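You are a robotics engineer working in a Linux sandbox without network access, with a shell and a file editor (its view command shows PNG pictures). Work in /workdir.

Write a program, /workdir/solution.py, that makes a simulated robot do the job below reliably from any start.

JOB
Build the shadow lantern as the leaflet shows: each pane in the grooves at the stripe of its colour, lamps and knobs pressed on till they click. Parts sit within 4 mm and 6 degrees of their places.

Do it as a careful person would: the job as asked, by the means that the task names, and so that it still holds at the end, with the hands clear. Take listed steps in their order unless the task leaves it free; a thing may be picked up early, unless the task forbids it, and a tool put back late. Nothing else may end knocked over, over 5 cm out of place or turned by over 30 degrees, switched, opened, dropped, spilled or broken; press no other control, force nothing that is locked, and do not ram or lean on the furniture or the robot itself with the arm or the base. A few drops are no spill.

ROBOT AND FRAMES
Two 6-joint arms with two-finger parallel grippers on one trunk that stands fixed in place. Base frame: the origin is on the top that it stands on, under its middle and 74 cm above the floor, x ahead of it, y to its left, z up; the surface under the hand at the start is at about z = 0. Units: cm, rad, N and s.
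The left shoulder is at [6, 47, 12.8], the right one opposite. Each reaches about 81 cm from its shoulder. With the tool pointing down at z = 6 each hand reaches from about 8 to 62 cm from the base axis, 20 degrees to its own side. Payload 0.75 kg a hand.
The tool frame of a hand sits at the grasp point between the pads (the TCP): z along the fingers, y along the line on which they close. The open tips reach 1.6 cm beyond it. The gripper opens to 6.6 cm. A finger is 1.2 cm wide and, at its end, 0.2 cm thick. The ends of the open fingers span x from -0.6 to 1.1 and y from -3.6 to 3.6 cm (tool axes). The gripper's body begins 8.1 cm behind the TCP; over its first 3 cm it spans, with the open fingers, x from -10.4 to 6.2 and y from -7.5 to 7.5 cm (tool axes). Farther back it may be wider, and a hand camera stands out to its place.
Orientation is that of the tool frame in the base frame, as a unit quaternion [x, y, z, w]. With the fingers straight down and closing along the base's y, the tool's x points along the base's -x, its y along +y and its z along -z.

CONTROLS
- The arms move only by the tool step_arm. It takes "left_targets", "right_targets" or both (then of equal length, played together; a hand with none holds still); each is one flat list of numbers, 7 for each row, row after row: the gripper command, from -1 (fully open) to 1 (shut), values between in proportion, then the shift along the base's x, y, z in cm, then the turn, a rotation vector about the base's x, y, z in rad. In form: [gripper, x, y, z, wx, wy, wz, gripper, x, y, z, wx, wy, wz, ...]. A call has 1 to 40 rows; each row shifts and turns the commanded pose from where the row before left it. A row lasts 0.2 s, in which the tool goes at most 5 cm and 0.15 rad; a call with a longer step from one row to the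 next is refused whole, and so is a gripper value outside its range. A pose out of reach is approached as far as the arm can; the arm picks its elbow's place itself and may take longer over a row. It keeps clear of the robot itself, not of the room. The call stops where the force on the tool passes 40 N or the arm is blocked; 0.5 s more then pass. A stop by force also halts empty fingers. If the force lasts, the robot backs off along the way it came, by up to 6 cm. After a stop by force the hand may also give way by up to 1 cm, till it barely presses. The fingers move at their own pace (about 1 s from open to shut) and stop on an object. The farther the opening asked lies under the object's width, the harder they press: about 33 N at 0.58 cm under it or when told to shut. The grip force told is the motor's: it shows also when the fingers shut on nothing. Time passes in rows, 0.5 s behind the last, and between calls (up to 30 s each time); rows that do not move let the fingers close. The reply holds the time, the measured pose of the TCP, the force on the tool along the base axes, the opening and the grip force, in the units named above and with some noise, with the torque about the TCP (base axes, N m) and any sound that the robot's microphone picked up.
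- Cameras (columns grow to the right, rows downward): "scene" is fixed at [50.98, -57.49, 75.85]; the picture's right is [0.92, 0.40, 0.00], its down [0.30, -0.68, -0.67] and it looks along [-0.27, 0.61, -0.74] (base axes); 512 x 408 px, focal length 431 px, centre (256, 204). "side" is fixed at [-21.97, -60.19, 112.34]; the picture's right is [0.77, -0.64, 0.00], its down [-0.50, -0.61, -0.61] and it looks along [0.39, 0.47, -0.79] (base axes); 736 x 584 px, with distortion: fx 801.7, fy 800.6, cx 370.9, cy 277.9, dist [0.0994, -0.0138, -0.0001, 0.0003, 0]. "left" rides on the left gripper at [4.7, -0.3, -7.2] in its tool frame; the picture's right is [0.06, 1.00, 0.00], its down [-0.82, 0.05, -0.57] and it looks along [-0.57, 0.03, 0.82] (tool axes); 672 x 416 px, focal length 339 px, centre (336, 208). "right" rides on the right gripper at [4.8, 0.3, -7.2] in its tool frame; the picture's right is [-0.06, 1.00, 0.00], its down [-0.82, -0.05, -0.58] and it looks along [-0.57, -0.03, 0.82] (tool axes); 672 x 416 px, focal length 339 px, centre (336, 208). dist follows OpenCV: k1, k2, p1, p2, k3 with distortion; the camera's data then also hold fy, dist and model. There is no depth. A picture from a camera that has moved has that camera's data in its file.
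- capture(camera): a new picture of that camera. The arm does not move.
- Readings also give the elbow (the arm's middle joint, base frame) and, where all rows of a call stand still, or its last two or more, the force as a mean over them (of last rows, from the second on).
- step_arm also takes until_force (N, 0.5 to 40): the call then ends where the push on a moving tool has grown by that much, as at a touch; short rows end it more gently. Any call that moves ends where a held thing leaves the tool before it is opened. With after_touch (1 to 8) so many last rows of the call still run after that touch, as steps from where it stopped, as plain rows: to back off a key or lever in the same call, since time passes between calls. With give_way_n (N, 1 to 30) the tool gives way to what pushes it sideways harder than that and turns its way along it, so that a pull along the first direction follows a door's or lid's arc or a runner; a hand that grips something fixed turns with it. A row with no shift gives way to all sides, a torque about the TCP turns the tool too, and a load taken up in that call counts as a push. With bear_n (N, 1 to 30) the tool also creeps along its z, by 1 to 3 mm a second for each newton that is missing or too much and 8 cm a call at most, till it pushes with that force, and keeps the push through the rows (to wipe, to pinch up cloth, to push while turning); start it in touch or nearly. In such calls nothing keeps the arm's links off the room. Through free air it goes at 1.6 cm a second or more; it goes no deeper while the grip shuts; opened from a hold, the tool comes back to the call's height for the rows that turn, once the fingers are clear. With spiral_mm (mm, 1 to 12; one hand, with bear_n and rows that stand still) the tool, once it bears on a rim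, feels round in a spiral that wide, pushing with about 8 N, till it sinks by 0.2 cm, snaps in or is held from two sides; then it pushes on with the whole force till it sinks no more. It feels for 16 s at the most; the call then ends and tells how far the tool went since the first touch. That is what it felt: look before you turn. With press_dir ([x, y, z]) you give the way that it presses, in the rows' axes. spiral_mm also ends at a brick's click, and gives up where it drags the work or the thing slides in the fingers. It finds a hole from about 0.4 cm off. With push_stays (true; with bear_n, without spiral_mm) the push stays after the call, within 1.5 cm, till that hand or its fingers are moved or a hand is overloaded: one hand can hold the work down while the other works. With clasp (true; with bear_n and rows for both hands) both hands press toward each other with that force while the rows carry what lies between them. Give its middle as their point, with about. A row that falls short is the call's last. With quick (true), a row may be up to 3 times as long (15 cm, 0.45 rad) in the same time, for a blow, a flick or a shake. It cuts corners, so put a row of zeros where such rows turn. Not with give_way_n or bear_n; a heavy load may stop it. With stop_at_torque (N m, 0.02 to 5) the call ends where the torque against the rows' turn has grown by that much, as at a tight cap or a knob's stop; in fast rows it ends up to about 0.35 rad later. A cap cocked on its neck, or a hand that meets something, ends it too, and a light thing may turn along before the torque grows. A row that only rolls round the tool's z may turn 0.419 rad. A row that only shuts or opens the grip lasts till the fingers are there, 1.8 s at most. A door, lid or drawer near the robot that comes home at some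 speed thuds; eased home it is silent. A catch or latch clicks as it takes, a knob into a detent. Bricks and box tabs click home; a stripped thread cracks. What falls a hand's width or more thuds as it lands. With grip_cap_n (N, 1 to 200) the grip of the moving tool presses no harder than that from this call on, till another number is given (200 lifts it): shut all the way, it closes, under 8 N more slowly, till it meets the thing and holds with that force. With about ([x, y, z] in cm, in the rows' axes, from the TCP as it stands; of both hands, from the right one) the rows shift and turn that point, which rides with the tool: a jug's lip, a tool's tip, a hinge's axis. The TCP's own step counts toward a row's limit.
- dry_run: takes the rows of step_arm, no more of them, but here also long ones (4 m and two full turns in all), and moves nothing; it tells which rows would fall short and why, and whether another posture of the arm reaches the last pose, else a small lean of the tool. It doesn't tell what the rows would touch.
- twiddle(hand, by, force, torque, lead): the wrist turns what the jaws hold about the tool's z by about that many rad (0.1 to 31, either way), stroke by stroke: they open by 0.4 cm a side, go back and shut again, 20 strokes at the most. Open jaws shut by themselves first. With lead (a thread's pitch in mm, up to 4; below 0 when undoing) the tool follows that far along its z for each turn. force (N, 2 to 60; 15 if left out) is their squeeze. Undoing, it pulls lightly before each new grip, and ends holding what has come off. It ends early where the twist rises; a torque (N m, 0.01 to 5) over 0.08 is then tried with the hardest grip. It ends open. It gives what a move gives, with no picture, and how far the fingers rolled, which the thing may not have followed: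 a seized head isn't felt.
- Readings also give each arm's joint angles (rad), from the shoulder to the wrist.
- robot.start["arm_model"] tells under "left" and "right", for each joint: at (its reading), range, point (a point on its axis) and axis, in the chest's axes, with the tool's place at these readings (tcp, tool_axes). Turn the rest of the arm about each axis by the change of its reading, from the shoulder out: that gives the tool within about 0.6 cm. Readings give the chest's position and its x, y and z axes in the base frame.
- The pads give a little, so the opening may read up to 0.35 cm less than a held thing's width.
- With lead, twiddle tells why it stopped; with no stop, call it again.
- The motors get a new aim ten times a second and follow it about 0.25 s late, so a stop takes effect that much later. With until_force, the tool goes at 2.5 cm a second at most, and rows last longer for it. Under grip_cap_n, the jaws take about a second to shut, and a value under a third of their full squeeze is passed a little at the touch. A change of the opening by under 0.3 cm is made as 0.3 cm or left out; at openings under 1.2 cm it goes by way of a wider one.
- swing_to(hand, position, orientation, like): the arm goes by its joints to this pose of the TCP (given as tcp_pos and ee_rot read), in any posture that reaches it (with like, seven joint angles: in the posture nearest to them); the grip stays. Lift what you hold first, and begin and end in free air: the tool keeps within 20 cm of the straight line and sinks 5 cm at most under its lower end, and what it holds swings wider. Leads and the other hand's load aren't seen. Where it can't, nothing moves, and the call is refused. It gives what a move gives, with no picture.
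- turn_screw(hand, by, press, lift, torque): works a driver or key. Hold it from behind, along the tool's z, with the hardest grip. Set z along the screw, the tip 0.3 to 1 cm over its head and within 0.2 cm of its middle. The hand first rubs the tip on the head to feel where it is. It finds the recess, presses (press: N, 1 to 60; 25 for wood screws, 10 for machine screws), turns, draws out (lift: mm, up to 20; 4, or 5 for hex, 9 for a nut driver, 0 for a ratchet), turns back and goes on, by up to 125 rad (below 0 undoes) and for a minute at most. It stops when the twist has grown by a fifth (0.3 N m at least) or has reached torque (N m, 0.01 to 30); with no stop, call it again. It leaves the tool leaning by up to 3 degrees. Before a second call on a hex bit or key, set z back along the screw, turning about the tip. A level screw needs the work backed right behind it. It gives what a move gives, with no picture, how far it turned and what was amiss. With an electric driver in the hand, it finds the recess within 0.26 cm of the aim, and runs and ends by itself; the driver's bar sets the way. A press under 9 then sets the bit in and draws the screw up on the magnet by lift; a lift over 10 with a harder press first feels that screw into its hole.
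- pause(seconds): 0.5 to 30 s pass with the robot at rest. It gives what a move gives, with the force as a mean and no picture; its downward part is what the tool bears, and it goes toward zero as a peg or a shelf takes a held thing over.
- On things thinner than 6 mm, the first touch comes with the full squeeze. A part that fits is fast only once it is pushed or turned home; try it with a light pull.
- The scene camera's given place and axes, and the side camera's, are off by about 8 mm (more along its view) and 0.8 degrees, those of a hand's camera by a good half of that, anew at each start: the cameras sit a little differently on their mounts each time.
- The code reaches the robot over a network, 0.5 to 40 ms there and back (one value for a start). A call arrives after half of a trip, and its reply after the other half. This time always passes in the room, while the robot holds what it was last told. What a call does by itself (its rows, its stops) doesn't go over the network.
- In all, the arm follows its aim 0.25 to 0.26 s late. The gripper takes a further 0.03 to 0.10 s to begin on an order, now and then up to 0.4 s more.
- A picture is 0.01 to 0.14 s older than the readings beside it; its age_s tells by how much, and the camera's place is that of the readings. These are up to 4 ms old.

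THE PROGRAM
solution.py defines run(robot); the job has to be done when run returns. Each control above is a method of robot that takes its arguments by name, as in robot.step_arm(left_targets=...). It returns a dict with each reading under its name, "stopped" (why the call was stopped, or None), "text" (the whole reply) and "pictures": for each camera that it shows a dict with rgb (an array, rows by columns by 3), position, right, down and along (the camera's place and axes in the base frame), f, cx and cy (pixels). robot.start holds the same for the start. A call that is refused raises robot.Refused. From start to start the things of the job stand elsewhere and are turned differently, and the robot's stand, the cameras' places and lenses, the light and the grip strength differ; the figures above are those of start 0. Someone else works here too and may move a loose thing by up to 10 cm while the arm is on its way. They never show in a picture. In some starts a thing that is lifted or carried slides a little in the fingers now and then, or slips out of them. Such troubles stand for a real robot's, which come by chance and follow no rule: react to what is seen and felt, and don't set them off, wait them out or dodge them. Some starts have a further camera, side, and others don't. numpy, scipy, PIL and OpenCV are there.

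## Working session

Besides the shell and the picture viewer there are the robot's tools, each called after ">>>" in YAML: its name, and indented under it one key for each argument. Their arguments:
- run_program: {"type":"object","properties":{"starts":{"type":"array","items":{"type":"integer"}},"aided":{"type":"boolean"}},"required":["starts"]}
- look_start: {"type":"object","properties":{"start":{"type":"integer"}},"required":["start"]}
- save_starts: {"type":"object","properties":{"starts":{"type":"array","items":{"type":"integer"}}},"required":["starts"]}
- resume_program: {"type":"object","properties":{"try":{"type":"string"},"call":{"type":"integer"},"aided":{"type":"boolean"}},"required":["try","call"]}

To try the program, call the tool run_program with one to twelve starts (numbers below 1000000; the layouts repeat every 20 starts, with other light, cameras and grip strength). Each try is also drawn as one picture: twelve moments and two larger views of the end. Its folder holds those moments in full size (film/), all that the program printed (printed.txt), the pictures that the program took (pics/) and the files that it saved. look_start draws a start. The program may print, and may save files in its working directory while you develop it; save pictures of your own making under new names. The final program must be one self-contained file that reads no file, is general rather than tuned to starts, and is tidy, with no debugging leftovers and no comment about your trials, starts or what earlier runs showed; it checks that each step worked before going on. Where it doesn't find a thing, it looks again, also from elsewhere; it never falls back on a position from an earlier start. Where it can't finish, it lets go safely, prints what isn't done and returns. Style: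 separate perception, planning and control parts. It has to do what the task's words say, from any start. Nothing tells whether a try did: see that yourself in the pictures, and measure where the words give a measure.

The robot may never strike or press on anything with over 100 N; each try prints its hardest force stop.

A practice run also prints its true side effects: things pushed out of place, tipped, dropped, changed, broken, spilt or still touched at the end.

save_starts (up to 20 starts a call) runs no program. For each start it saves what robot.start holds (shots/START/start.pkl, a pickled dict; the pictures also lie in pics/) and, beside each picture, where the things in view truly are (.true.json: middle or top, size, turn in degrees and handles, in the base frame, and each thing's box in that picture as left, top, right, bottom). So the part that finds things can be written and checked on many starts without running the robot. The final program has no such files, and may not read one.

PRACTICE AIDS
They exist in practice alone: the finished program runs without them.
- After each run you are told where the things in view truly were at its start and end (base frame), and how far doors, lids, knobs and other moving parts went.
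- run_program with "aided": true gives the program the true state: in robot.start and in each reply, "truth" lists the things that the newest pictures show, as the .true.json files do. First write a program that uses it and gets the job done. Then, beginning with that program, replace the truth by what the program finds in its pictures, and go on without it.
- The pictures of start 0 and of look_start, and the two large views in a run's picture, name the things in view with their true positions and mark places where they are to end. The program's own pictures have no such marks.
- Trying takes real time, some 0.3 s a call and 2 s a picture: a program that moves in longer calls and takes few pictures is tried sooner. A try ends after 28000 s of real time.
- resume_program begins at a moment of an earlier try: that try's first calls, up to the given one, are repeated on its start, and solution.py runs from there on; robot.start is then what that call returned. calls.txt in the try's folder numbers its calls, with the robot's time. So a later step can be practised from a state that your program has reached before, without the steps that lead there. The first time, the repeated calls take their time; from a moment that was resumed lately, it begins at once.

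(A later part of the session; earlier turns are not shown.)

```bash
cd /workdir && ls && wc -l src/* && cat dev/final.py && ls runs | tail -15
```

```text
dev
mont.py
old
pics
runs
shots
solution.py
src
src_old1
src_old2
src_old3
src_old4
src_old5
start0
summ.py
v
zoom.py
   151 src/a_geometry.py
   135 src/b_shapes.py
   140 src/c_parts.py
   385 src/d_fitting.py
   119 src/e_kit.py
   143 src/f_arm.py
   276 src/g_scene.py
   249 src/h_planning.py
   122 src/i_drive.py
   157 src/j_survey.py
   266 src/k_builder.py
   174 src/l_job.py
  2317 total
import glob,re,ast,builtins
out=[]
for l in ''.join(open(f).read() for f in sorted(glob.glob('/workdir/src/*.py'))).split('\n'):
    if l.endswith('# DBG'): continue
    m=re.match(r'(\s*).*  # ALT (.*)',l)
    out.append(m.group(1)+m.group(2) if m else l)
s=re.sub(r'\n{4,}','\n\n\n','\n'.join(out))
open('/workdir/solution.py','w').write(s); tree=ast.parse(s); print(len(s.splitlines()),'lines')
g={}; exec(compile(s,'solution.py','exec'),g)
import symtable
def walk(t):
    for y in t.get_symbols():
        if y.is_global() and y.is_referenced() and y.get_name() not in g and not hasattr(builtins,y.get_name()): print('undefined',y.get_name(),t.get_name())
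        if t.get_type()=='function' and y.is_local() and not y.is_referenced() and not y.is_parameter() and y.get_name()!='_' and not any(y.get_name() in [z.get_name() for z in c.get_symbols()] for c in kids(t)): print('unused local',y.get_name(),t.get_name())
    for c in t.get_children(): walk(c)
def kids(t): return [k for c in t.get_children() for k in [c]+kids(c)]
walk(symtable.symtable(s,'s','exec'))
words=re.findall(r'\w+',s)
for n in ast.walk(tree):
    names=[n.name] if isinstance(n,(ast.FunctionDef,ast.ClassDef)) else [x.id for t in n.targets for x in ast.walk(t) if isinstance(x,ast.Name) and x.id.isupper()] if isinstance(n,ast.Assign) else [a.asname or a.name for a in n.names] if isinstance(n,(ast.Import,ast.ImportFrom)) else []
    for x in names:
        if words.count(x)<2 and not x.startswith('__') and x!='run': print('never used',x)
print('long lines',sum(len(l)>120 for l in s.split('\n')))
033_start604
033_start606
033_start609
033_start612
033_start615
034_start700
034_start701
034_start702
034_start703
034_start704
034_start705
034_start706
034_start707
034_start708
034_start709
```

```bash
cd /workdir && cat src/a_geometry.py src/b_shapes.py src/c_parts.py
```

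```text
import copy
import heapq
import itertools
from contextlib import contextmanager
from dataclasses import dataclass, field, replace
from functools import lru_cache, partial

import cv2
import numpy as np
from scipy.spatial import ConvexHull
from scipy.spatial.transform import Rotation

# ======================================================================================
# Geometry: rigid transforms are 4 x 4 matrices; lengths are in cm, angles in rad
# ======================================================================================

DEG = np.pi / 180
UP = np.array([0.0, 0.0, 1.0])


def rot(vector):
    return cv2.Rodrigues(np.asarray(vector, float))[0]


def rot_z(angle):
    c, s = np.cos(angle), np.sin(angle)
    return np.array([[c, -s, 0], [s, c, 0], [0, 0, 1]])


def rot_y(angle):
    c, s = np.cos(angle), np.sin(angle)
    return np.array([[c, 0, s], [0, 1, 0], [-s, 0, c]])


def rotvec(R):
    return Rotation.from_matrix(R).as_rotvec()


def rigid(R=None, p=(0, 0, 0)):
    T = np.eye(4)
    T[:3, :3] = np.eye(3) if R is None else R
    T[:3, 3] = p
    return T


def upright(x=0.0, y=0.0, z=0.0, yaw=0.0):
    return rigid(rot_z(yaw), (x, y, z))


def inverse(T):
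    return rigid(T[:3, :3].T, -T[:3, :3].T @ T[:3, 3])


def apply(T, points):
    return np.asarray(points, float) @ T[:3, :3].T + T[:3, 3]


def nudged(T, twist):
    """T shifted and turned in its own axes."""
    return T @ rigid(rot(twist[3:]), twist[:3])


def twist_between(A, B):
    """The twist that takes A to B, in A's axes."""
    D = inverse(A) @ B
    return np.r_[D[:3, 3], rotvec(D[:3, :3])]


def shifted(T, shift):
    """T shifted in its parent's axes."""
    return rigid(None, shift) @ T


def yaw_of(T):
    return np.arctan2(T[1, 0] - T[0, 1], T[0, 0] + T[1, 1])


def lean_of(T):
    return np.arccos(np.clip(T[2, 2], -1, 1))


def wrapped(angle, period=2 * np.pi):
    return (angle + period / 2) % period - period / 2


def unit(v):
    v = np.asarray(v, float)
    return v / (np.linalg.norm(v, axis=-1, keepdims=True) + 1e-12)


def heading(azimuth):
    return np.array([np.cos(azimuth), np.sin(azimuth), 0.0])


def adjoint(T):
    """Turns a twist in T's own axes into the same motion in its parent's."""
    R, (x, y, z) = T[:3, :3], T[:3, 3]
    return np.block([[R, np.array([[0, -z, y], [z, 0, -x], [-y, x, 0]]) @ R], [np.zeros((3, 3)), R]])


class Solid:
    """The convex hull of up to 24 points."""

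    def __init__(self, points):
        hull = ConvexHull(np.array(points, float))
        self.corners = hull.points[hull.vertices]
        self.planes = hull.equations[np.unique(hull.equations.round(5), axis=0, return_index=True)[1]]
        on = np.abs(self.corners @ self.planes[:, :3].T + self.planes[:, 3]) < 1e-4
        ends = np.argwhere(np.triu(on.astype(int) @ on.T >= 2, 1))
        edges = self.corners[ends[:, 0]] - self.corners[ends[:, 1]]
        self.edges = self._distinct(edges[np.argsort(-np.linalg.norm(edges, axis=1))], 5)
        self.normals = self._distinct(self.planes[:, :3], 9)

    @staticmethod
    def _distinct(ways, count):
        ways = unit(ways)
        return np.resize(ways[~np.triu(np.abs(ways @ ways.T) > 0.999, 1).any(0)], (count, 3))


class Hull:
    """Several solids, stacked for distance queries."""

    def __init__(self, corners, normals, edges):
        self.corners, self.normals, self.edges = corners, normals, edges
        self.low, self.high = corners.min(1), corners.max(1)

    @classmethod
    def of(cls, solids):
        return cls(np.array([np.resize(s.corners, (24, 3)) for s in solids]),
                   np.array([s.normals for s in solids]), np.array([s.edges for s in solids]))

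    @classmethod
    def joined(cls, hulls):
        return cls(*(np.concatenate([getattr(h, name) for h in hulls]) for name in ("corners", "normals", "edges")))

    def at(self, T):
        return Hull(apply(T, self.corners), self.normals @ T[:3, :3].T, self.edges @ T[:3, :3].T)

    def distance(self, other, limit):
        """The gap to another hull by separating axes; gaps over the limit read as the limit."""
        apart = np.maximum(self.low[:, None] - other.high, other.low - self.high[:, None])
        i, j = np.nonzero(apart.max(2) < limit)
        if not len(i):
            return limit
        skew = np.cross(self.edges[i][:, :, None], other.edges[j][:, None]).reshape(len(i), -1, 3)
        axes = np.concatenate([self.normals[i], other.normals[j], unit(skew + 1e-9)], 1).transpose(0, 2, 1)
        a, b = self.corners[i] @ axes, other.corners[j] @ axes
        gaps = np.maximum(a.min(1) - b.max(1), b.min(1) - a.max(1)).max(1)
        return min(limit, np.maximum(gaps, np.linalg.norm(apart[i, j].clip(0), axis=1) - 9 * (gaps < 0)).min())




# ======================================================================================
# Perception 1: shapes, as sampled edges and convex solids
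# ======================================================================================

# How the inner side of an edge differs from the outer one: weights on log R, G, B, and on any change at all.
ANY, BRIGHT, DARK, RED, YELLOW, WARM, GOLD = range(7)
CONTRASTS = np.array([[0, 0, 0, 2], [1.4, 0.9, 0, 0], [-1.4, -0.9, 0, 0], [3, -3, 0, 0], [1, 2, -3, 0],
                      [3, 0, -3, 0], [1, 2, -3, 0.7]], np.float32)
EDGE_STEP = 0.2


class Shape:
    """Edges that show in pictures, and convex solids that hide what lies behind them."""

    def __init__(self, glossy=False):
        self.glossy, self.scale = glossy, np.ones(3)
        self.rows, self.cones, self.solids = [], [], []

    def _edge(self, at, along, inward, face_a, face_b, kind, length):
        columns = [np.broadcast_to(np.asarray(c, float), np.shape(at)) for c in (at, along, inward, face_a, face_b)]
        self.rows.append(np.c_[np.hstack(columns), np.full(len(at), kind), np.full(len(at), length / len(at))])

    def line(self, a, b, face_a, face_b, kind, inward=None, step=EDGE_STEP):
        """An edge between two faces, seen where it is an outline; with one face, a marking."""
        a, b = np.array(a, float), np.array(b, float)
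        length = np.linalg.norm(b - a)
        count = max(2, round(length / step))
        trim = min(0.1 / length, 0.2)
        at = a + np.linspace(trim, 1 - trim, count)[:, None] * (b - a)
        inward = -np.add(face_a, face_b) if inward is None else inward
        self._edge(at, unit(b - a), inward, face_a, face_b, kind, length)

    def patch(self, corners, face, kind, step=EDGE_STEP):
        corners = np.array(corners, float)
        for a, b in zip(corners, np.roll(corners, -1, 0)):
            self.line(a, b, face, face, kind, corners.mean(0) - (a + b) / 2, step)

    def flat_patch(self, x, y, z, half_x, half_y, kind):
        self.patch([(x + i * half_x, y + j * half_y, z) for i, j in ((1, 1), (-1, 1), (-1, -1), (1, -1))], UP, kind)

    def ring(self, x, y, z, radius, face_a, face_b, kind, inward=None):
        """A level circle; its faces are given as (outward, upward) normals."""
        count = int(np.clip(round(radius * 6) * 6, 18, 90))
        angle = np.arange(count) * 2 * np.pi / count
        out = np.c_[np.cos(angle), np.sin(angle), 0 * angle]
        a, b = (face[0] * out + face[1] * UP for face in (face_a, face_b))
        if inward is None:
            inward = -out if np.allclose(face_a, face_b) else -(a + b)
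        self._edge((x, y, z) + radius * out, np.cross(UP, out), inward, a, b, kind, 2 * np.pi * radius)

    def spot(self, x, y, z, radius, kind):
        self.ring(x, y, z, radius, (0, 1), (0, 1), kind)

    def band(self, low, high, radius, kind):
        for z, inward in ((low, UP), (high, -UP)):
            self.ring(0, 0, z, radius, (1, 0), (1, 0), kind, inward)

    def solid(self, points):
        self.solids.append(Solid(points))

    def box(self, low, high, kind=None, opaque=True, step=EDGE_STEP):
        ends = np.array([low, high], float)
        if opaque:
            self.solid(list(itertools.product(*ends.T)))
        if kind is None:
            return
        for axis, i, j in itertools.product(range(3), (0, 1), (0, 1)):
            u, v = (axis + 1) % 3, (axis + 2) % 3
            a = ends[0].copy()
            a[u], a[v] = ends[i, u], ends[j, v]
            b = a.copy()
            b[axis] = ends[1, axis]
            self.line(a, b, np.eye(3)[u] * (2 * i - 1), np.eye(3)[v] * (2 * j - 1), kind, step=step)

    def turned(self, profile, kind, x=0.0, y=0.0, opaque=True):
        """A convex body of revolution with flat ends; the profile lists (radius, z) upward."""
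        profile = np.array(profile, float)
        slopes = np.diff(profile, axis=0)
        faces = [(0, -1), *unit(np.c_[slopes[:, 1], -slopes[:, 0]]), (0, 1)]
        if kind is not None:
            for (radius, z), below, above in zip(profile, faces, faces[1:]):
                self.ring(x, y, z, radius, below, above, kind)
            self.cones += [(x, y, a, b, face, kind) for a, b, face in zip(profile, profile[1:], faces[1:])]
        if opaque:
            around = [1.04 * heading(k * np.pi / 4) for k in range(8)]
            self.solid([(x, y, z) + radius * way for radius, z in profile for way in around])

    def done(self):
        self.rows = np.vstack(self.rows) if self.rows else np.zeros((0, 17))
        self.corners = np.vstack([solid.corners for solid in self.solids])
        self.hull = Hull.of(self.solids)
        return self

    @classmethod
    def joined(cls, placed):
        """One shape made of others, each upright in its place."""
        whole = cls()
        for shape, T in placed:
            ways = shape.rows[:, 3:15].reshape(-1, 3) @ T[:3, :3].T
            whole.rows.append(np.c_[apply(T, shape.rows[:, :3]), ways.reshape(-1, 12), shape.rows[:, 15:]])
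            whole.cones += [(*apply(T, (x, y, 0))[:2], a + (0, T[2, 3]), b + (0, T[2, 3]), *rest)
                            for x, y, a, b, *rest in shape.cones]
            whole.solids += [Solid(apply(T, solid.corners)) for solid in shape.solids]
        return whole.done()

    def outline(self, eye):
        """Rows of (point, tangent, inward, kind, length) and whether each faces the eye."""
        rows, eye = self.rows, eye / self.scale
        sight = unit(eye - rows[:, :3])
        a, b = (rows[:, 9:12] * sight).sum(1), (rows[:, 12:15] * sight).sum(1)
        marking = (rows[:, 9:12] == rows[:, 12:15]).all(1)
        grazing = 0.2 if self.glossy else 0.03
        parts = [rows[:, [0, 1, 2, 3, 4, 5, 6, 7, 8, 15, 16]]]
        shown = [np.where(marking, a > 0.12, (np.minimum(a, b) < 0) & (np.maximum(a, b) > grazing))]
        for x, y, low, high, face, kind in self.cones:
            to_eye = eye - (x, y, low[1])
            cosine = (face[0] * low[0] - face[1] * to_eye[2]) / (face[0] * np.hypot(*to_eye[:2]) + 1e-9)
            length = np.linalg.norm(high - low)
            count = max(2, round(length / EDGE_STEP))
            radius, z = (low + ((np.arange(count) + 0.5) / count)[:, None] * (high - low)).T
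            for side in (1, -1):
                out = heading(np.arctan2(to_eye[1], to_eye[0]) + side * np.arccos(np.clip(cosine, -1, 1)))
                at = (x, y, 0) + np.outer(radius, out) + np.outer(z, UP)
                rest = np.r_[unit(at[-1] - at[0]), -out, kind, length / count]
                parts.append(np.c_[at, np.tile(rest, (count, 1))])
                shown.append(np.full(count, abs(cosine) < 0.95))
        return np.vstack(parts) * np.r_[self.scale, np.ones(8)], np.concatenate(shown)

    def squashed(self, share):
        """The shape pressed along its y to that share of its width."""
        shape = copy.copy(self)
        shape.scale = np.array([1 + 0.2 * (1 - share), share, 1])
        return shape


# ======================================================================================
# Perception 2: the kit and the gripper
# ======================================================================================

DECK = 2.4     # the height of the base's top
CORNER = 4.91  # from the base's middle to a post's axis, along x and along y
CORNERS = [(x * CORNER, y * CORNER) for x, y in itertools.product((1, -1), repeat=2)]


def base_shape():
    """The plinth with its stripes, its sockets for the posts and the spindle, and its lamp holders."""
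    shape = Shape(glossy=True)
    shape.box((-7, -7, 0.18), (7, 7, DECK), DARK, step=0.3)
    for side in (1, -1):
        shape.flat_patch(side * 6.18, 0, DECK, 0.58, 3.65, YELLOW)
        shape.flat_patch(0, side * 6.18, DECK, 3.65, 0.58, RED)
        shape.turned([(0.73, DECK), (0.73, 2.78)], BRIGHT, side * 1.76)
        shape.turned([(0.29, 2.78), (0.29, 3.8)], None, side * 1.76)
    for x, y in CORNERS:
        shape.flat_patch(x, y, DECK, 0.92, 0.92, DARK)
    shape.spot(0, 0, DECK, 0.6, DARK)
    return shape.done()


def lamp_shape():
    shape = Shape()
    shape.turned([(0.725, 0), (0.69, 2.55), (0.57, 2.76)], BRIGHT)
    shape.ring(0, 0, 1.34, 0.725, (1, 0), (1, 0), YELLOW, UP)
    return shape.done()


def wheel_shape():
    """An open ring, and the hub with its bore."""
    shape = Shape()
    shape.turned([(2.81, 0), (2.81, 1.01)], YELLOW, opaque=False)
    shape.turned([(2.81, 0), (2.81, 0.85)], None)
    shape.ring(0, 0, 1.01, 2.81, (1, 0), (0, -1), ANY, -UP)
    for radius in (0.7, 0.31):
        shape.spot(0, 0, 1.13, radius, ANY)
    return shape.done()


def drum_shape():
    shape = Shape()
    shape.turned([(2.92, 0), (2.92, 6.4)], ANY)
    for low in (0.42, 5.61):
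        shape.band(low, low + 0.38, 2.92, RED)
    shape.turned([(0.8, 6.4), (0.8, 7.0)], ANY)
    shape.spot(0, 0, 7.0, 0.3, DARK)
    return shape.done()


def spindle_shape():
    shape = Shape()
    shape.turned([(0.48, 0), (0.6, 0.12), (0.6, 10.56)], ANY)
    shape.turned([(0.25, 10.56), (0.25, 12.68), (0.15, 12.85)], ANY)
    return shape.done()


def post_shape():
    """A square bar with a groove in each face and a pin on top."""
    shape, half, top = Shape(glossy=True), 0.877, 12.68
    shape.box((-half, -half, 0), (half, half, top), RED)
    for k, side in itertools.product(range(4), (1, -1)):
        out, across = heading(k * np.pi / 2), side * heading((k + 1) * np.pi / 2)
        foot = half * out + 0.225 * across
        shape.line(foot + 1.9 * UP, foot + top * UP, out, out, BRIGHT, across, 0.4)
    shape.turned([(0.3, top), (0.3, 14.52), (0.1, 14.85)], ANY)
    return shape.done()


def pane_shape(kind, print_kind):
    """A plate with five-petalled blossoms printed on both faces."""
    shape, skin, height = Shape(), 0.145, 10.72
    shape.box((-skin, -4.35, 0), (skin, 4.35, height), kind)
    blossoms = [(0, 0, 1, 30)] + [(2.43 * y, 3.755 * z, 0.3, 15) for y, z in itertools.product((1, -1), repeat=2)]
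    for (y, z, scale, count), side in itertools.product(blossoms, (1, -1)):
        angle = np.arange(count) * 2 * np.pi / count
        off = wrapped(angle, 2 * np.pi / 5)
        radius = scale * (1.08 * np.cos(off) + np.sqrt(0.81 ** 2 - (1.08 * np.sin(off)) ** 2))
        outline = np.c_[0 * angle, radius * np.sin(angle), radius * np.cos(angle)]
        shape.patch(outline + (side * skin, y, z + height / 2), (side, 0, 0), print_kind)
    return shape.done()


def frame_shape():
    shape, outer, inner, top = Shape(glossy=True), 6.06, 3.9, 0.78
    shape.box((-outer, -outer, 0), (outer, outer, top), RED, opaque=False)
    for k in range(4):
        R = rot_z(k * np.pi / 2)
        shape.solid([R @ p for p in itertools.product((inner, outer), (-outer, outer), (0, top))])
        for z, face in ((top, UP), (0, -UP)):
            shape.line(R @ (inner, -inner, z), R @ (inner, inner, z), face, -R[:, 0], RED)
        shape.spot(*R @ (4.9, 4.9, top), 0.355, DARK)
    return shape.done()


def knob_shape():
    shape = Shape()
    shape.turned([(0.74, 0), (0.74, 0.41)], GOLD)
    shape.turned([(0.66, 0.58), (0.85, 1.02), (0.85, 1.7), (0.58, 2.08), (0.1, 2.42)], GOLD, opaque=False)
    shape.turned([(0.78, 0.7), (0.78, 1.8), (0.2, 2.45)], None)
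    return shape.done()


def block_shape(x, y, z):
    shape = Shape()
    shape.box((-x, -y, 0), (x, y, z), ANY, step=0.4)
    return shape.done()


def finger_shape(side):
    """A finger in the tool's frame, with its tip's inner face at y = 0."""
    shape = Shape()
    flip = np.array([1, side, 1])
    near, far = np.array([0.92, 0, 1.7]) * flip, np.array([-0.06, 0, 1.7]) * flip
    facing = unit((1, 0, -1.5))
    shape.line(near, far, facing, facing, DARK, -UP + side * np.array([0, 1, 0]), 0.1)
    shape.line(far, (-1.79, 0.476, -2.9) * flip, facing, facing, DARK, (0, side, 0))
    shape.line((0.92, 0.181, 1.7) * flip, (1.444, 1.31, -0.9) * flip, facing, facing, DARK, (0, -side, -1))
    shape.solid(np.array([(0.92, 0, 1.7), (-0.06, 0, 1.7), (0.92, 0.18, 1.7), (-0.06, 0.18, 1.7),
                          (2.12, 0.6, -4.2), (2.12, 2.8, -4.2), (-2.28, 0.6, -4.2), (-2.28, 2.8, -4.2)]) * flip)
    shape.box(*np.sort(np.array([(-2.4, 0.2, -7.4), (2.4, 2.9, -3.9)]) * flip, 0))
    return shape.done()


def boxes_shape(*boxes):
    shape = Shape()
    for low, high in boxes:
        shape.box(low, high)
    return shape.done()


FINGERS = {side: finger_shape(side) for side in (1, -1)}
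PALM = boxes_shape(((-2.2, -7.6, -10), (2.2, 7.6, -7.0)), ((-2.8, -2.9, -22.5), (3.2, 2.9, -10)),
                   ((2, -1.7, -9.8), (6.3, 1.7, -6.6)), ((-10.6, -2.6, -14.5), (-2.8, 2.6, -9.3)))
FOREARM = boxes_shape(((-2.8, -3.2, -33), (2.8, 3.2, 2)))
ELBOW = boxes_shape(((-8, -5.2, -8), (2.5, 5.2, 2.5)))
```

```bash
cd /workdir && cat src/d_fitting.py
```

```text
# ======================================================================================
# Perception 3: one joint belief about all poses, corrected by the edges in pictures
# ======================================================================================

JUMP_STRAIN = 15  # the chi-square beyond which a correction speaks for a jump


class Pose:
    """A link in a chain of rigid transforms."""

    def __init__(self, T):
        self.T = self.mean = T


def composed(chain):
    T = np.eye(4)
    for pose in chain:
        T = T @ pose.T
    return T


def spread(shift, rise, lean, turn):
    """Standard deviations for a pose whose z is upright: cm, cm, degrees, degrees."""
    return np.array([shift, shift, rise, lean * DEG, lean * DEG, turn * DEG])


class Belief:
    """The uncertain poses, with the joint covariance of their twists."""

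    def __init__(self):
        self.poses, self.cov = [], np.zeros((0, 0))

    def _span(self, pose):
        return 6 * self.poses.index(pose) + np.arange(6)

    def add(self, T, deviations):
        self.poses.append(Pose(T))
        self.cov = np.pad(self.cov, (0, 6))
        self.loosen(self.poses[-1], deviations)
        return self.poses[-1]

    def drop(self, pose):
        if pose in self.poses:
            span = self._span(pose)
            self.cov = np.delete(np.delete(self.cov, span, 0), span, 1)
            self.poses.remove(pose)

    def loosen(self, pose, deviations):
        span = self._span(pose)
        self.cov[span, span] += np.square(deviations)

    def sensitivity(self, viewer, chain):
        """How a chain's end moves against a viewer's, in its own axes, with all the twists."""
        result = np.zeros((6, len(self.cov)))
        from_world = inverse(composed(chain))
        for poses, sign in ((chain, 1), (viewer, -1)):
            T = from_world
            for pose in poses:
                T = T @ pose.T
                if pose in self.poses:
                    result[:, self._span(pose)] += sign * adjoint(T)
        return result

    def try_out(self, twists):
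        for pose, twist in zip(self.poses, np.reshape(twists, (-1, 6))):
            pose.T = nudged(pose.mean, twist)

    def revert(self):
        for pose in self.poses:
            pose.T = pose.mean

    def accept(self, fit):
        self.try_out(fit.twists)
        self.cov = self.informed(fit.information)
        for pose in self.poses:
            pose.mean = pose.T

    def informed(self, information):
        cov = np.linalg.solve(np.eye(len(self.cov)) + self.cov @ information, self.cov)
        return (cov + cov.T) / 2

    def remember(self):
        return {pose: pose.mean for pose in self.poses}, self.cov.copy()

    def recall(self, memory):
        """Forgets what has since been learnt about the poses in a memory; newer ones stay as they are."""
        means, cov = memory
        kept = [pose for pose in means if pose in self.poses]
        then = np.concatenate([6 * list(means).index(pose) + np.arange(6) for pose in kept])
        now = np.concatenate([self._span(pose) for pose in kept])
        self.cov[now] = self.cov[:, now] = 0
        self.cov[np.ix_(now, now)] = cov[np.ix_(then, then)]
        for pose in kept:
            pose.T = pose.mean = means[pose]


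class Item:
    """A shape at the end of a chain of poses. It is fitted, or it only hides others."""

    def __init__(self, shape, chain, fitted=True, margin=0.1, owner=None):
        self.shape, self.chain, self.fitted, self.margin, self.owner = shape, tuple(chain), fitted, margin, owner

    @property
    def T(self):
        return composed(self.chain)


class Shot:
    """A picture, the chain of poses that leads to its camera, and the items it may show."""

    def __init__(self, picture, chain, items=()):
        self.rgb = None
        if "rgb" in picture:
            self.rgb = np.asarray(picture["rgb"], np.float32)
            self.log = np.log(cv2.GaussianBlur(self.rgb, (0, 0), 1.3) + 14)
        self.focal, self.centre = picture["f"], np.array([picture["cx"], picture["cy"]]) - 0.5
        self.size = 2 * self.centre + 1
        self.chain, self.items = tuple(chain), list(items)
        self.freeze()

    def freeze(self):
        """Notes where the camera and the items are by the present poses."""
        self.T = composed(self.chain)
        self.placed = {item: inverse(self.T) @ item.T for item in self.items}

    def pixels(self, seen):
        return seen[..., :2] / np.maximum(seen[..., 2:], 1e-3) * self.focal + self.centre

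    def project(self, points):
        return self.pixels(apply(inverse(self.T), points))

    def inside(self, pixels, border=3):
        return ((pixels > border) & (pixels < self.size - 1 - border)).all(-1)

    def hidden(self, seen, owner=None):
        """Which of these points, in the camera's frame, lie behind some item."""
        result, ways = np.zeros(len(seen), bool), unit(seen)
        for item, T in self.placed.items():
            low, high = item.shape.hull.low.min(0), item.shape.hull.high.max(0)
            middle, bound = apply(T, (low + high) / 2), np.linalg.norm(high - low) / 2 + item.margin
            near = np.flatnonzero(~result & (middle @ middle - (ways @ middle) ** 2 < bound ** 2))
            rays, eye = seen[near] @ T[:3, :3], -T[:3, 3] @ T[:3, :3]
            for solid in item.shape.solids if len(near) else ():
                planes = solid.planes
                room = (-0.05 if item is owner else item.margin) - planes[:, 3] - planes[:, :3] @ eye
                speed = rays @ planes[:, :3].T + 1e-12
                when = room / speed
                enter = np.where(speed < 0, when, 0).max(1)
                result[near[enter < np.where(speed > 0, when, 1).min(1).clip(max=1)]] = True
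        return result


def sample(image, points):
    points = np.asarray(points, np.float32)
    return cv2.remap(image, points[..., 0], points[..., 1], cv2.INTER_LINEAR, borderMode=cv2.BORDER_REPLICATE)


class Contour:
    """The visible edge points of one item in one shot, and where the picture has them."""

    BIAS = np.array([0.35, 0.15, 0.15])  # px, common to all points: across the edges, rightward, downward

    def __init__(self, shot, item, gap=3.5, framed=True):
        self.shot, self.item = shot, item
        T = shot.placed[item]
        rows, shown = item.shape.outline(inverse(T)[:3, 3])
        seen = apply(T, rows[:, :3])
        pixel = shot.pixels(seen)
        along, inward = (shot.pixels(seen + 0.01 * rows[:, k:k + 3] @ T[:3, :3].T) - pixel for k in (3, 6))
        length = np.linalg.norm(along, axis=1) * 100 * rows[:, 10]
        index = np.flatnonzero(shown & (seen[:, 2] > 2) & (shot.inside(pixel) | (not framed)))
        index = index[np.diff(np.cumsum(np.minimum(length[index], gap)) // gap, prepend=0) > 0]
        self.index = index = index[~shot.hidden(seen[index], item)]
        self.points, self.kind = rows[index, :3], rows[index, 9].astype(int)
        self.pixel, self.along = pixel[index], unit(along[index])
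        normal = self.along[:, ::-1] * (1, -1)
        self.normal = normal * np.sign((normal * inward[index]).sum(1, keepdims=True) + 1e-12)
        self.target, self.quality = self.pixel, np.zeros(len(index))

    def __len__(self):
        return len(self.index)

    def contrast(self, inner, outer, gain=1.5):
        """How well the log colours on both sides suit each point's kind, from -1 to 1."""
        change, weights, gold = inner - outer, CONTRASTS[self.kind], self.kind == GOLD
        signed, loose = (change @ weights[:, :3, None])[..., 0], weights[:, 3] > 0
        signed[loose] = np.maximum(signed[loose], weights[loose, 3:] * np.linalg.norm(change[loose], axis=-1))
        signed[gold] *= np.clip((inner[gold] @ (1, 0, -1) - 0.35) / 0.3, 0, 1)
        return np.tanh(signed * gain)

    def support(self, at, span):
        """The contrast found with the points at these pixels, given as points x trials x 2."""
        normal = span * self.normal[:, None]
        return self.contrast(sample(self.shot.log, at + normal), sample(self.shot.log, at - normal))

    def match(self, reach):
        """Finds the best edge across each point, within about reach pixels."""
        steps = np.arange(-np.ceil(reach) - 4, np.ceil(reach) + 5)
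        across = self.pixel[:, None] + steps[:, None] * self.normal[:, None]
        colour = sum(sample(self.shot.rgb, across + k * self.along[:, None]) for k in (-1.5, -0.5, 0.5, 1.5)) / 4
        slope = np.linalg.norm(colour[:, 2:] - colour[:, :-2], axis=2) / 2
        before, peak, after = slope[:, :-2], slope[:, 1:-1], slope[:, 2:]
        log = np.log(colour + 14)
        quality = self.contrast((log[:, 3:-1] + log[:, 4:]) / 2, (log[:, 1:-3] + log[:, :-4]) / 2, 3).clip(0)
        quality *= (peak >= before) & (peak > after)
        quality *= np.clip((peak - 2) / 5, 0, 1)
        place = steps[2:-2] + 0.5 * (before - after) / np.minimum(before - 2 * peak + after, -1e-6)
        best = (quality * np.sqrt(peak) * np.exp(-np.minimum((place / reach) ** 2, 30))).argmax(1)
        rows = np.arange(len(best))
        self.quality = quality[rows, best]
        self.target = self.pixel + (place[rows, best] * (self.quality > 0))[:, None] * self.normal

    def flow(self):
        """The derivatives of the points' pixels by the item's twist."""
        T = self.shot.placed[self.item]
        seen = apply(T, self.points)
        lens = np.zeros((len(seen), 2, 3))
        lens[:, 0, 0] = lens[:, 1, 1] = 1
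        lens[:, :, 2] = -seen[:, :2] / seen[:, 2:]
        lens = lens @ T[:3, :3] * (self.shot.focal / seen[:, 2, None, None])
        return np.concatenate([lens, np.cross(self.points[:, None], lens)], 2)

    def misses(self):
        return ((self.target - self.shot.pixels(apply(self.shot.placed[self.item], self.points))) * self.normal).sum(1)

    def evidence(self, weight):
        """The information on the item's twist and the pull on it, less what a bias would explain."""
        slope = np.c_[np.einsum("nj,njk->nk", self.normal, self.flow()), np.ones(len(self)), self.normal]
        both = slope.T @ (weight[:, None] * np.c_[slope, self.misses()])
        both = both[:6] - both[:6, 6:9] @ np.linalg.solve(both[6:, 6:9] + np.diag(self.BIAS ** -2), both[6:])
        return both[:, :6], both[:, 9]

    def hits(self):
        """For each point, how surely the picture has its edge where the fit puts it."""
        return np.minimum(self.quality * 2, 1) * (np.abs(self.misses()) < 1.4)


def contours_of(shots, gap=3.5):
    for shot in shots:
        shot.freeze()
    found = [Contour(shot, item, gap) for shot in shots for item in shot.items if item.fitted]
    return [contour for contour in found if len(contour) > 3]


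class Fit:
    """Finds the twists that lay the items' edges on those in the shots; the belief stays as it is."""

    def __init__(self, belief, shots, reaches=(6, 3.5, 2, 1.5), twists=None):
        self.twists = np.zeros(len(belief.cov)) if twists is None else twists
        belief.try_out(self.twists)
        for reach in reaches:
            self.contours = contours_of(shots)
            links = [belief.sensitivity(c.shot.chain, c.item.chain) for c in self.contours]
            for contour in self.contours:
                contour.match(reach)
            for scale in (reach, reach / 2, max(reach / 3, 0.6)):
                self._step(belief, links, scale)
                for shot in shots:
                    shot.freeze()
        self.hits = [contour.hits() for contour in self.contours]
        self.score = sum(hits.sum() for hits in self.hits) - self.strain
        belief.revert()

    def _step(self, belief, links, scale):
        count = len(self.twists)
        self.information, pull = np.zeros((count, count)), np.zeros(count)
        for contour, link in zip(self.contours, links):
            weight = contour.quality / (1 + (contour.misses() / scale) ** 2) ** 1.5 / max(scale, 0.8) ** 2
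            information, push = contour.evidence(weight)
            self.information += link.T @ information @ link
            pull += link.T @ push
        force = np.linalg.solve(np.eye(count) + self.information @ belief.cov, pull + self.information @ self.twists)
        self.twists = belief.cov @ force
        self.strain = force @ self.twists
        belief.try_out(self.twists)

    def share(self, *owners):
        """The share of these owners' visible edge points that were found, and their count."""
        hits = np.concatenate([[]] + [h for c, h in zip(self.contours, self.hits) if c.item.owner in owners])
        return (hits.mean() if len(hits) else 0.0), len(hits)


def search(belief, shots):
    """Like Fit, but first sweeps the poses over all that the belief allows."""
    contours = contours_of(shots, gap=8)
    if not contours:
        return Fit(belief, shots, (1.5,))
    values, vectors = np.linalg.eigh(belief.cov)
    root = vectors * np.sqrt(values.clip(0))
    flows = [c.flow() @ (belief.sensitivity(c.shot.chain, c.item.chain) @ root) for c in contours]
    across = np.concatenate([np.einsum("nj,njk->nk", c.normal, flow) for c, flow in zip(contours, flows)])
    _, sizes, ways = np.linalg.svd(across / np.sqrt(len(across)), full_matrices=False)
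    sizes, ways = sizes[:4], ways[:4]
    pitch = 2.2
    while np.prod(2 * (3 * sizes // pitch) + 1) > 9000:
        pitch *= 1.1
    grid = [np.arange(-(3 * size // pitch), 3 * size // pitch + 1) * pitch / max(size, 1e-6) for size in sizes]
    trials = np.array(list(itertools.product(*grid)))
    trials = trials[np.linalg.norm(trials, axis=1) < 3.3]
    support = -0.5 * np.square(trials).sum(1)
    for contour, flow in zip(contours, flows):
        at = contour.pixel[:, None] + (flow @ ways.T @ trials.T).transpose(0, 2, 1)
        support += (contour.support(at, max(2, pitch * 0.7)) * contour.shot.inside(at, 0)).sum(0)
    fits = []
    while len(fits) < 3 and np.isfinite(support.max()):
        k = support.argmax()
        fits.append(Fit(belief, shots, (max(5, pitch * 1.5), 3), root @ (ways.T @ trials[k])))
        taken = np.linalg.norm((trials - trials[k]) * sizes, axis=1) < 2.2 * pitch
        support[taken | (support < 0.7 * support[k])] = -np.inf
    return Fit(belief, shots, (3, 2, 1.5), max(fits, key=lambda fit: fit.score).twists)


def search_from(pose, twists, belief, shots):
    """Like search, but begun anew with one pose moved by each of these twists; the best beginning stays."""
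    results = []
    for T in [nudged(pose.mean, twist) for twist in twists]:
        pose.T = pose.mean = T
        results.append((search(belief, shots), T))
    fit, pose.mean = max(results, key=lambda result: result[0].score)
    belief.revert()
    return fit


def search_with_jumps(jumps, belief, shots):
    """Like search, but where the shots speak for it, poses may have jumped: each by its deviations in jumps."""
    best = search(belief, shots)
    for pose, deviations in jumps.items():
        share, points = best.share(*[contour.item.owner for contour in best.contours if pose in contour.item.chain])
        needed, cov = 7 + 0.06 * points, belief.cov.copy()
        if (1 - share) * points < needed and best.strain < JUMP_STRAIN:
            continue
        belief.loosen(pose, deviations)
        jumped = search(belief, shots)
        gain = jumped.score - best.score
        print("      jump%s %.0f/%.0f" % ("!" * int(gain > needed or min(gain, best.strain - jumped.strain) > JUMP_STRAIN), gain, needed), end="")  # DBG
        if gain > needed or min(gain, best.strain - jumped.strain) > JUMP_STRAIN:
            best = jumped
        else:
            belief.cov = cov
    return best


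def sweep(shots, shape, rest, period, area, pitch):
    """Where in the area a shape may be in its resting pose, by the shots' edges: (x, y, yaw), the best first."""
    reach = np.linalg.norm(apply(rest, shape.corners)[:, :2], axis=1).max()
    yaws = np.linspace(0, period, int(period * reach / pitch / 1.3) + 1, endpoint=False)
    tile = int(8 / pitch)
    xs, ys = (low + pitch * np.arange(-((low - high) // (pitch * tile)) * tile) for low, high in area)
    votes, counts = np.zeros((2, len(xs), len(ys), len(yaws)))
    for shot in shots:
        shot.freeze()
        rows, columns = np.mgrid[0:shot.size[1]:4, 0:shot.size[0]:4]
        rays = np.dstack([(np.dstack([columns, rows]) - shot.centre) / shot.focal, np.ones(rows.shape)])
        clear = ~shot.hidden(rays.reshape(-1, 3) * 14).reshape(rows.shape)
        clear = np.pad(clear[1:-1, 1:-1], 1).astype(np.float32)
        alone = copy.copy(shot)
        for i, j in itertools.product(range(0, len(xs), tile), range(0, len(ys), tile)):
            spots = np.array(list(itertools.product(xs[i:i + tile], ys[j:j + tile], [0])))
            middle = spots.mean(0)
            depth = apply(inverse(shot.T), middle)[2]
            if not 8 < depth < 60 or not shot.inside(shot.project(middle), -(4 + reach / 2) * shot.focal / depth):
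                continue
            shifts = ((spots - middle) @ shot.T[:3, :3]).astype(np.float32)
            for k, yaw in enumerate(yaws):
                item = Item(shape, [Pose(upright(*middle, yaw) @ rest)])
                alone.items = [item]
                alone.freeze()
                contour = Contour(alone, item, max(0.25, reach / 6) * shot.focal / depth, framed=False)
                if len(contour) < 4:
                    continue
                at = shot.pixels(apply(alone.placed[item], contour.points).astype(np.float32)[:, None] + shifts)
                shown = sample(clear, at / 4)
                support = contour.support(at, max(2.0, 0.7 * pitch * shot.focal / depth))
                votes[i:i + tile, j:j + tile, k] += (support * shown).mean(0).reshape(tile, tile)
                counts[i:i + tile, j:j + tile, k] += shown.mean(0).reshape(tile, tile)
    score = votes / (counts + 0.6) * np.outer(xs <= area[0][1], ys <= area[1][1])[..., None]
    for _ in range(12):
        i, j, k = np.unravel_index(score.argmax(), score.shape)
        if score[i, j, k] < 0.15:
            return
        yield xs[i], ys[j], yaws[k]
        near = np.hypot(*np.meshgrid(xs - xs[i], ys - ys[j], indexing="ij")) < max(1.0, reach / 4)
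        score[near[:, :, None] & (np.abs(wrapped(yaws - yaws[k], period or 1)) < 15 * DEG)] = 0
```

```bash
cd /workdir && cat src/e_kit.py src/f_arm.py
```

```text
# ======================================================================================
# The kit: how each kind of part rests, is held and is seated
# ======================================================================================

TRAY = 0.4  # the height of the trays' floors


@dataclass(eq=False)
class Kind:
    name: str
    shape: Shape
    hand: str
    period: float        # the turn that leaves it the same; 0 for a round part
    rest: float          # the height of its foot as the kit comes
    lift: float = 0      # how far it must rise to come free
    width: float = 0     # between the pads
    pinches: tuple = ()  # (x, y, z, azimuth) of the points where it may be held
    tip: float = 0       # the height of the point that finds the seat
    entry: float = 0     # how far over its seat it first meets the rim
    clear: float = 0     # how far over its seat it may come in from the side
    perch: float = 1.1   # how far over the rim it is measured, clear of all that stands beside its way in
    squeeze: float = 200
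    soft: bool = False   # it gives in the grip
    press: float = 0     # the most that its click may take, in N
    host: object = None  # the kind of part that it is set on, if not the base
    span: float = 0      # from its axis to the points that must find the seat

    @property
    def opening(self):
        return min(OPEN, self.width + 1.6)

    @property
    def release(self):
        return min(OPEN, self.width + 1.0)

    @property
    def steady(self):
        """Whether it is wide enough to be set down again safely."""
        return self.width > 2

    @property
    def wide(self):
        return self.steady or self.span > 3

    @property
    def home(self):
        """How far over its seat it may seem to stop, before any pressing, and yet be in."""
        return 0.45 if self.press else 0.3

    @property
    def lying(self):
        """Its pose on the table when it has fallen over, about its middle."""
        return rigid(rot_y(np.pi / 2), (-self.shape.corners[:, 2].max() / 2, 0, self.width / 2))

    @property
    def lever(self):
        return abs(self.pinches[0][2] - self.tip) + self.span

    @property
    def grip_doubt(self):
        """How far it may sit from its planned place between the pads; a long part pivots more easily."""
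        return np.array([0.15, 0.04, 0.15, 0.008, 0.008 + 0.003 * self.lever, 0.008])

    @property
    def gauge(self):
        """Turns a twist of the part into errors in cm that matter at its seat."""
        sway = adjoint(rigid(None, -self.tip * UP))
        return np.diag([1, 1, 0.3, 1.0, 1.0, self.span]) @ sway


BASE = Kind("base", base_shape(), "right", np.pi, 0)
LAMP = Kind("lamp", lamp_shape(), "right", 0, TRAY, 2.0, 1.4, ((0, 0, 1.6, 0),), 0, 1.0, 2.6, press=45)
SPINDLE = Kind("spindle", spindle_shape(), "right", 0, 0.7, 3.2, 1.2, ((0, 0, 9.4, 0),), 0, 1.72, 6.2)
DRUM = Kind("drum", drum_shape(), "right", 0, TRAY, 2.0, 5.8, ((0, 0, 5.2, 0),), 6.4, 2.18, 9.6, squeeze=8, soft=True, host=SPINDLE)
WHEEL = Kind("vane wheel", wheel_shape(), "right", 0, 1.2, 2.0, 5.6, ((0, 0, 0.75, 0),), 0, 1.4, 3.0, squeeze=8, host=SPINDLE)
POST = Kind("post", post_shape(), "left", np.pi / 2, 0.7, 3.2, 1.76, ((0, 0, 11.2, 0), (0, 0, 11.9, 0)), 0, 1.71, 3.4, span=0.9)
PANE_PINCHES = tuple((0, y, 9.6, np.pi / 2) for y in (0, 1.5, -1.5))
RED_PANE = Kind("red pane", pane_shape(RED, BRIGHT), "right", np.pi, 0.7, 3.4, 0.3, PANE_PINCHES, 0, 10.9, 14.2, perch=2.9, span=4.3, host=POST)
YELLOW_PANE = replace(RED_PANE, name="yellow pane", shape=pane_shape(YELLOW, DARK))
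FRAME = Kind("top frame", frame_shape(), "left", np.pi / 2, 1.15, 2.5, 2.16,
             ((-4.98, 0, 0.5, np.pi / 2), (4.98, 0, 0.5, np.pi / 2)), 0, 2.03, 3.5, span=6.9, host=POST)
KNOB = Kind("knob", knob_shape(), "left", 0, TRAY, 3.5, 1.7, ((0, 0, 1.35, 0),), 0, 1.28, 2.7, press=45, host=POST)

# The leaflet's steps in their order: each lists kinds of parts with their seats on the base.
LEAFLET = [
    [(LAMP, upright(x, 0, 2.87)) for x in (1.76, -1.76)],
    [(SPINDLE, upright(z=0.68))],
    [(DRUM, upright(z=5.08))],
    [(WHEEL, upright(z=12.08))],
    [(POST, upright(x, y, 0.69)) for x, y in CORNERS],
    [((YELLOW_PANE, RED_PANE)[k % 2], upright(yaw=k * np.pi / 2) @ upright(CORNER, 0, 2.5)) for k in range(4)],
    [(FRAME, upright(z=13.47))],
    [(KNOB, upright(x, y, 14.22)) for x, y in CORNERS],
]


@dataclass(eq=False)
class Stand:
    """A wooden block that holds parts upright in a row of slots."""
    name: str
    shape: Shape
    hand: str
    period: float
    kinds: tuple
    slots: list
    filler: Shape  # what any of its parts looks like
    pinches, rest = (), TRAY

    def filled(self):
        whole = Shape.joined([(self.shape, np.eye(4))] + [(self.filler, slot) for slot in self.slots])
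        return Kind(self.name, whole, self.hand, self.period, self.rest)


ROW = [upright(x, 0, 0.3) for x in (-7.5, -2.5, 2.5, 7.5)]
PANE_RACK = Stand("pane rack", block_shape(9, 5.4, 2.2), "right", np.pi, (RED_PANE, YELLOW_PANE), ROW, pane_shape(WARM, ANY))
POST_RACK = Stand("post rack", block_shape(9.77, 1.61, 2.0), "left", np.pi, (POST,), ROW, POST.shape)
SPINDLE_BLOCK = Stand("spindle block", block_shape(1.39, 1.39, 2.05), "right", np.pi / 2, (SPINDLE,), [upright(z=0.3)], SPINDLE.shape)


# ======================================================================================
# Kinematics: the arm as its motors read it, and as it truly stands
# ======================================================================================

SHOULDERS = {"left": np.array([6, 47, 12.8]), "right": np.array([6, -47, 12.8])}
UPPER_ARM, LOWER_ARM, HAND = np.array([5.955, 0, 30]), 30.0, 19.97
# The swing stops short, so that the right arm can always fold back past the cabinet.
JOINT_LOW = np.array([-2.9, -1.7, 0.5, -2.0, 0.25, -2.9])
JOINT_HIGH = np.array([1.78, 1.17, 2.8, 2.0, 2.1, 2.9])
LEEWAY = 0.14  # how far a move may go past the range that plans keep to
DOWN = np.diag([-1.0, 1.0, -1.0])
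OPEN = 6.6
PAD_GIVE = 0.12  # how much narrower than a softly held thing the opening reads

# How far each link may truly lie from its nominal place, shoulder to tool: cm, then rad.
LINK_ERRORS = np.array([[0.4, 0.3, 0.12, 0.004, 0.01, 0.02], [0.1, 0.05, 0.05, 0.002, 0.02, 0.002],
                        [0.15, 0.05, 0.1, 0.002, 0.025, 0.002], [0.1, 0.05, 0.1, 0.002, 0.003, 0.05],
                        [0.03, 0.03, 0.03, 0.002, 0.035, 0.002], [0.03, 0.03, 0.03, 0.002, 0.002, 0.04],
                        [0.1, 0.05, 0.1, 0.004, 0.005, 0.002]])
WANDER = 0.15  # the share of these errors that is new after a travel of one radian
MOUNT_ERROR = np.array([0.4, 0.4, 0.6, 0.008, 0.008, 0.008])
MOUNT_DEPTHS = np.outer(np.linspace(-2.4, 2.4, 7), np.eye(6)[2])
READING_ERROR = np.array([0.02, 0.02, 0.02, 0.0006, 0.0006, 0.0006])
POSE_NOISE, JOINT_NOISE = np.repeat([0.01, 0.001], 3), 0.00055
MIRROR = {"left": np.array([-1, 1, 1, -1, 1, -1]), "right": np.ones(6)}


def links(hand, q):
    return [rigid(None, SHOULDERS[hand]), rigid(rot_z(q[0])), rigid(rot_y(q[1]), rot_y(q[1]) @ UPPER_ARM),
            rigid(rot_y(q[2]), rot_y(q[2]) @ UP * LOWER_ARM), rigid(rot_z(q[3])), rigid(rot_y(q[4])),
            rigid(rot_z(q[5]), HAND * UP)]


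def forward(hand, q):
    return np.linalg.multi_dot(links(hand, q))


def backward(hand, T):
    """The joint angles for a pose, with the elbow up; None where it is out of reach."""
    wrist = T[:3, 3] - HAND * T[:3, 2] - SHOULDERS[hand]
    upper, crook = np.linalg.norm(UPPER_ARM), np.arctan2(UPPER_ARM[0], UPPER_ARM[2])
    cosine = (wrist @ wrist - upper ** 2 - LOWER_ARM ** 2) / (2 * upper * LOWER_ARM)
    if abs(cosine) > 1:
        return None
    bend, swing = np.arccos(cosine), np.arctan2(wrist[1], wrist[0])
    pitch = (np.arctan2(np.hypot(*wrist[:2]), wrist[2]) - crook
             - np.arctan2(LOWER_ARM * np.sin(bend), upper + LOWER_ARM * cosine))
    M = (rot_z(swing) @ rot_y(pitch + bend + crook)).T @ T[:3, :3]
    return np.array([swing, pitch, bend + crook, np.arctan2(M[1, 2], M[0, 2]), np.arccos(np.clip(M[2, 2], -1, 1)),
                     np.arctan2(M[2, 1], -M[2, 0])])


def within_range(q, leeway=0.0):
    return (q > JOINT_LOW - leeway).all() and (q < JOINT_HIGH + leeway).all()


def jacobian(hand, q, point):
    """The motion of a point on the tool (3 rows) and the tool's turn (3 rows) with each joint."""
    frames = list(itertools.accumulate(links(hand, q), np.matmul))
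    axes = np.array([frame[:3, k] for frame, k in zip(frames, (2, 1, 1, 2, 1, 2))])
    return np.r_[np.cross(axes, point - np.array([frame[:3, 3] for frame in frames[:6]])).T, axes.T]


def read_pose(reply, hand):
    return rigid(Rotation.from_quat(reply[hand + "_ee_rot"]).as_matrix(), reply[hand + "_tcp_pos"])


def read_joints(reply, hand):
    """The joint angles that best suit both their own rounded readings and the tool's pose."""
    q = np.delete(reply[hand + "_joint angles"], 2) * MIRROR[hand]
    read, nominal = read_pose(reply, hand), forward(hand, q)
    miss = np.r_[read[:3, 3] - nominal[:3, 3], rotvec(read[:3, :3] @ nominal[:3, :3].T)] / POSE_NOISE
    slope = jacobian(hand, q, nominal[:3, 3]) / POSE_NOISE[:, None]
    return q + np.linalg.solve(slope.T @ slope + np.eye(6) / JOINT_NOISE ** 2, slope.T @ miss)


def camera_pose(picture):
    axes = np.array([picture["right"], picture["down"], picture["along"]]).T
    return rigid(Rotation.from_matrix(axes).as_matrix(), picture["position"])


def tool_turn(azimuth, tilt):
    """The fingers lean from straight down toward the azimuth, with the camera behind them."""
    return rot_z(azimuth) @ rot_y(-tilt) @ DOWN


class Arm:
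    """What is known of one arm: its readings, the errors of its links and its camera's mount."""

    def __init__(self, hand, belief, start):
        self.hand, self.belief = hand, belief
        self.errors = [belief.add(np.eye(4), deviations) for deviations in LINK_ERRORS]
        picture = start["pictures"][hand]
        self.lens = {key: picture[key] for key in ("f", "cx", "cy")}
        self.nominal_mount = inverse(read_pose(start, hand)) @ camera_pose(picture)
        self.mount = belief.add(self.nominal_mount, MOUNT_ERROR)
        self.jitters, self.noted, self.trail = [], None, []
        self.read(start)

    def read(self, reply):
        self.angles, self.q = reply[self.hand + "_joint angles"], read_joints(reply, self.hand)
        self.gap = reply[self.hand + "_finger_gap"]
        self.force = np.array(reply[self.hand + "_ft_force"])

    def chain(self, q=None):
        nominal = links(self.hand, self.q if q is None else q)
        return tuple(pose for link, error in zip(nominal, self.errors) for pose in (Pose(link), error))

    def wander(self, travel):
        for error, deviations in zip(self.errors, LINK_ERRORS):
            self.belief.loosen(error, WANDER * np.sqrt(travel) * deviations)

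    def stance(self):
        """The chain for the present readings, with their small error as an uncertain pose."""
        travel = np.abs(self.q - self.noted[0]).max() if self.noted else 0
        if not self.noted or travel > 0.0025:
            self.wander(travel)
            self.jitters.append(self.belief.add(np.eye(4), READING_ERROR))
            if len(self.jitters) > 6:
                self.belief.drop(self.jitters.pop(0))
            self.noted = self.q, self.chain() + (self.jitters[-1],)
        return self.noted[1]

    def pose(self, q=None):
        return composed(self.chain(q))

    def joints_for(self, T, leeway=0.0):
        """The readings at which the tool truly has this pose; None where it cannot."""
        nominal = shifted(T, 2 * unit(SHOULDERS[self.hand] - T[:3, 3]))
        for _ in range(3):
            q = backward(self.hand, nominal)
            if q is None:
                return None
            nominal = T @ inverse(self.pose(q)) @ nominal
        q = backward(self.hand, nominal)
        return q if q is not None and within_range(q, leeway) else None

    def items(self, chain, own_view):
        fingers = [Item(shape, chain + (Pose(upright(y=side * self.gap / 2)),), False, 0.12, self)
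                   for side, shape in FINGERS.items()]
        return fingers if own_view else fingers + [Item(PALM, chain, False, 0.3), Item(FOREARM, chain[:8], False, 0.3)]
```

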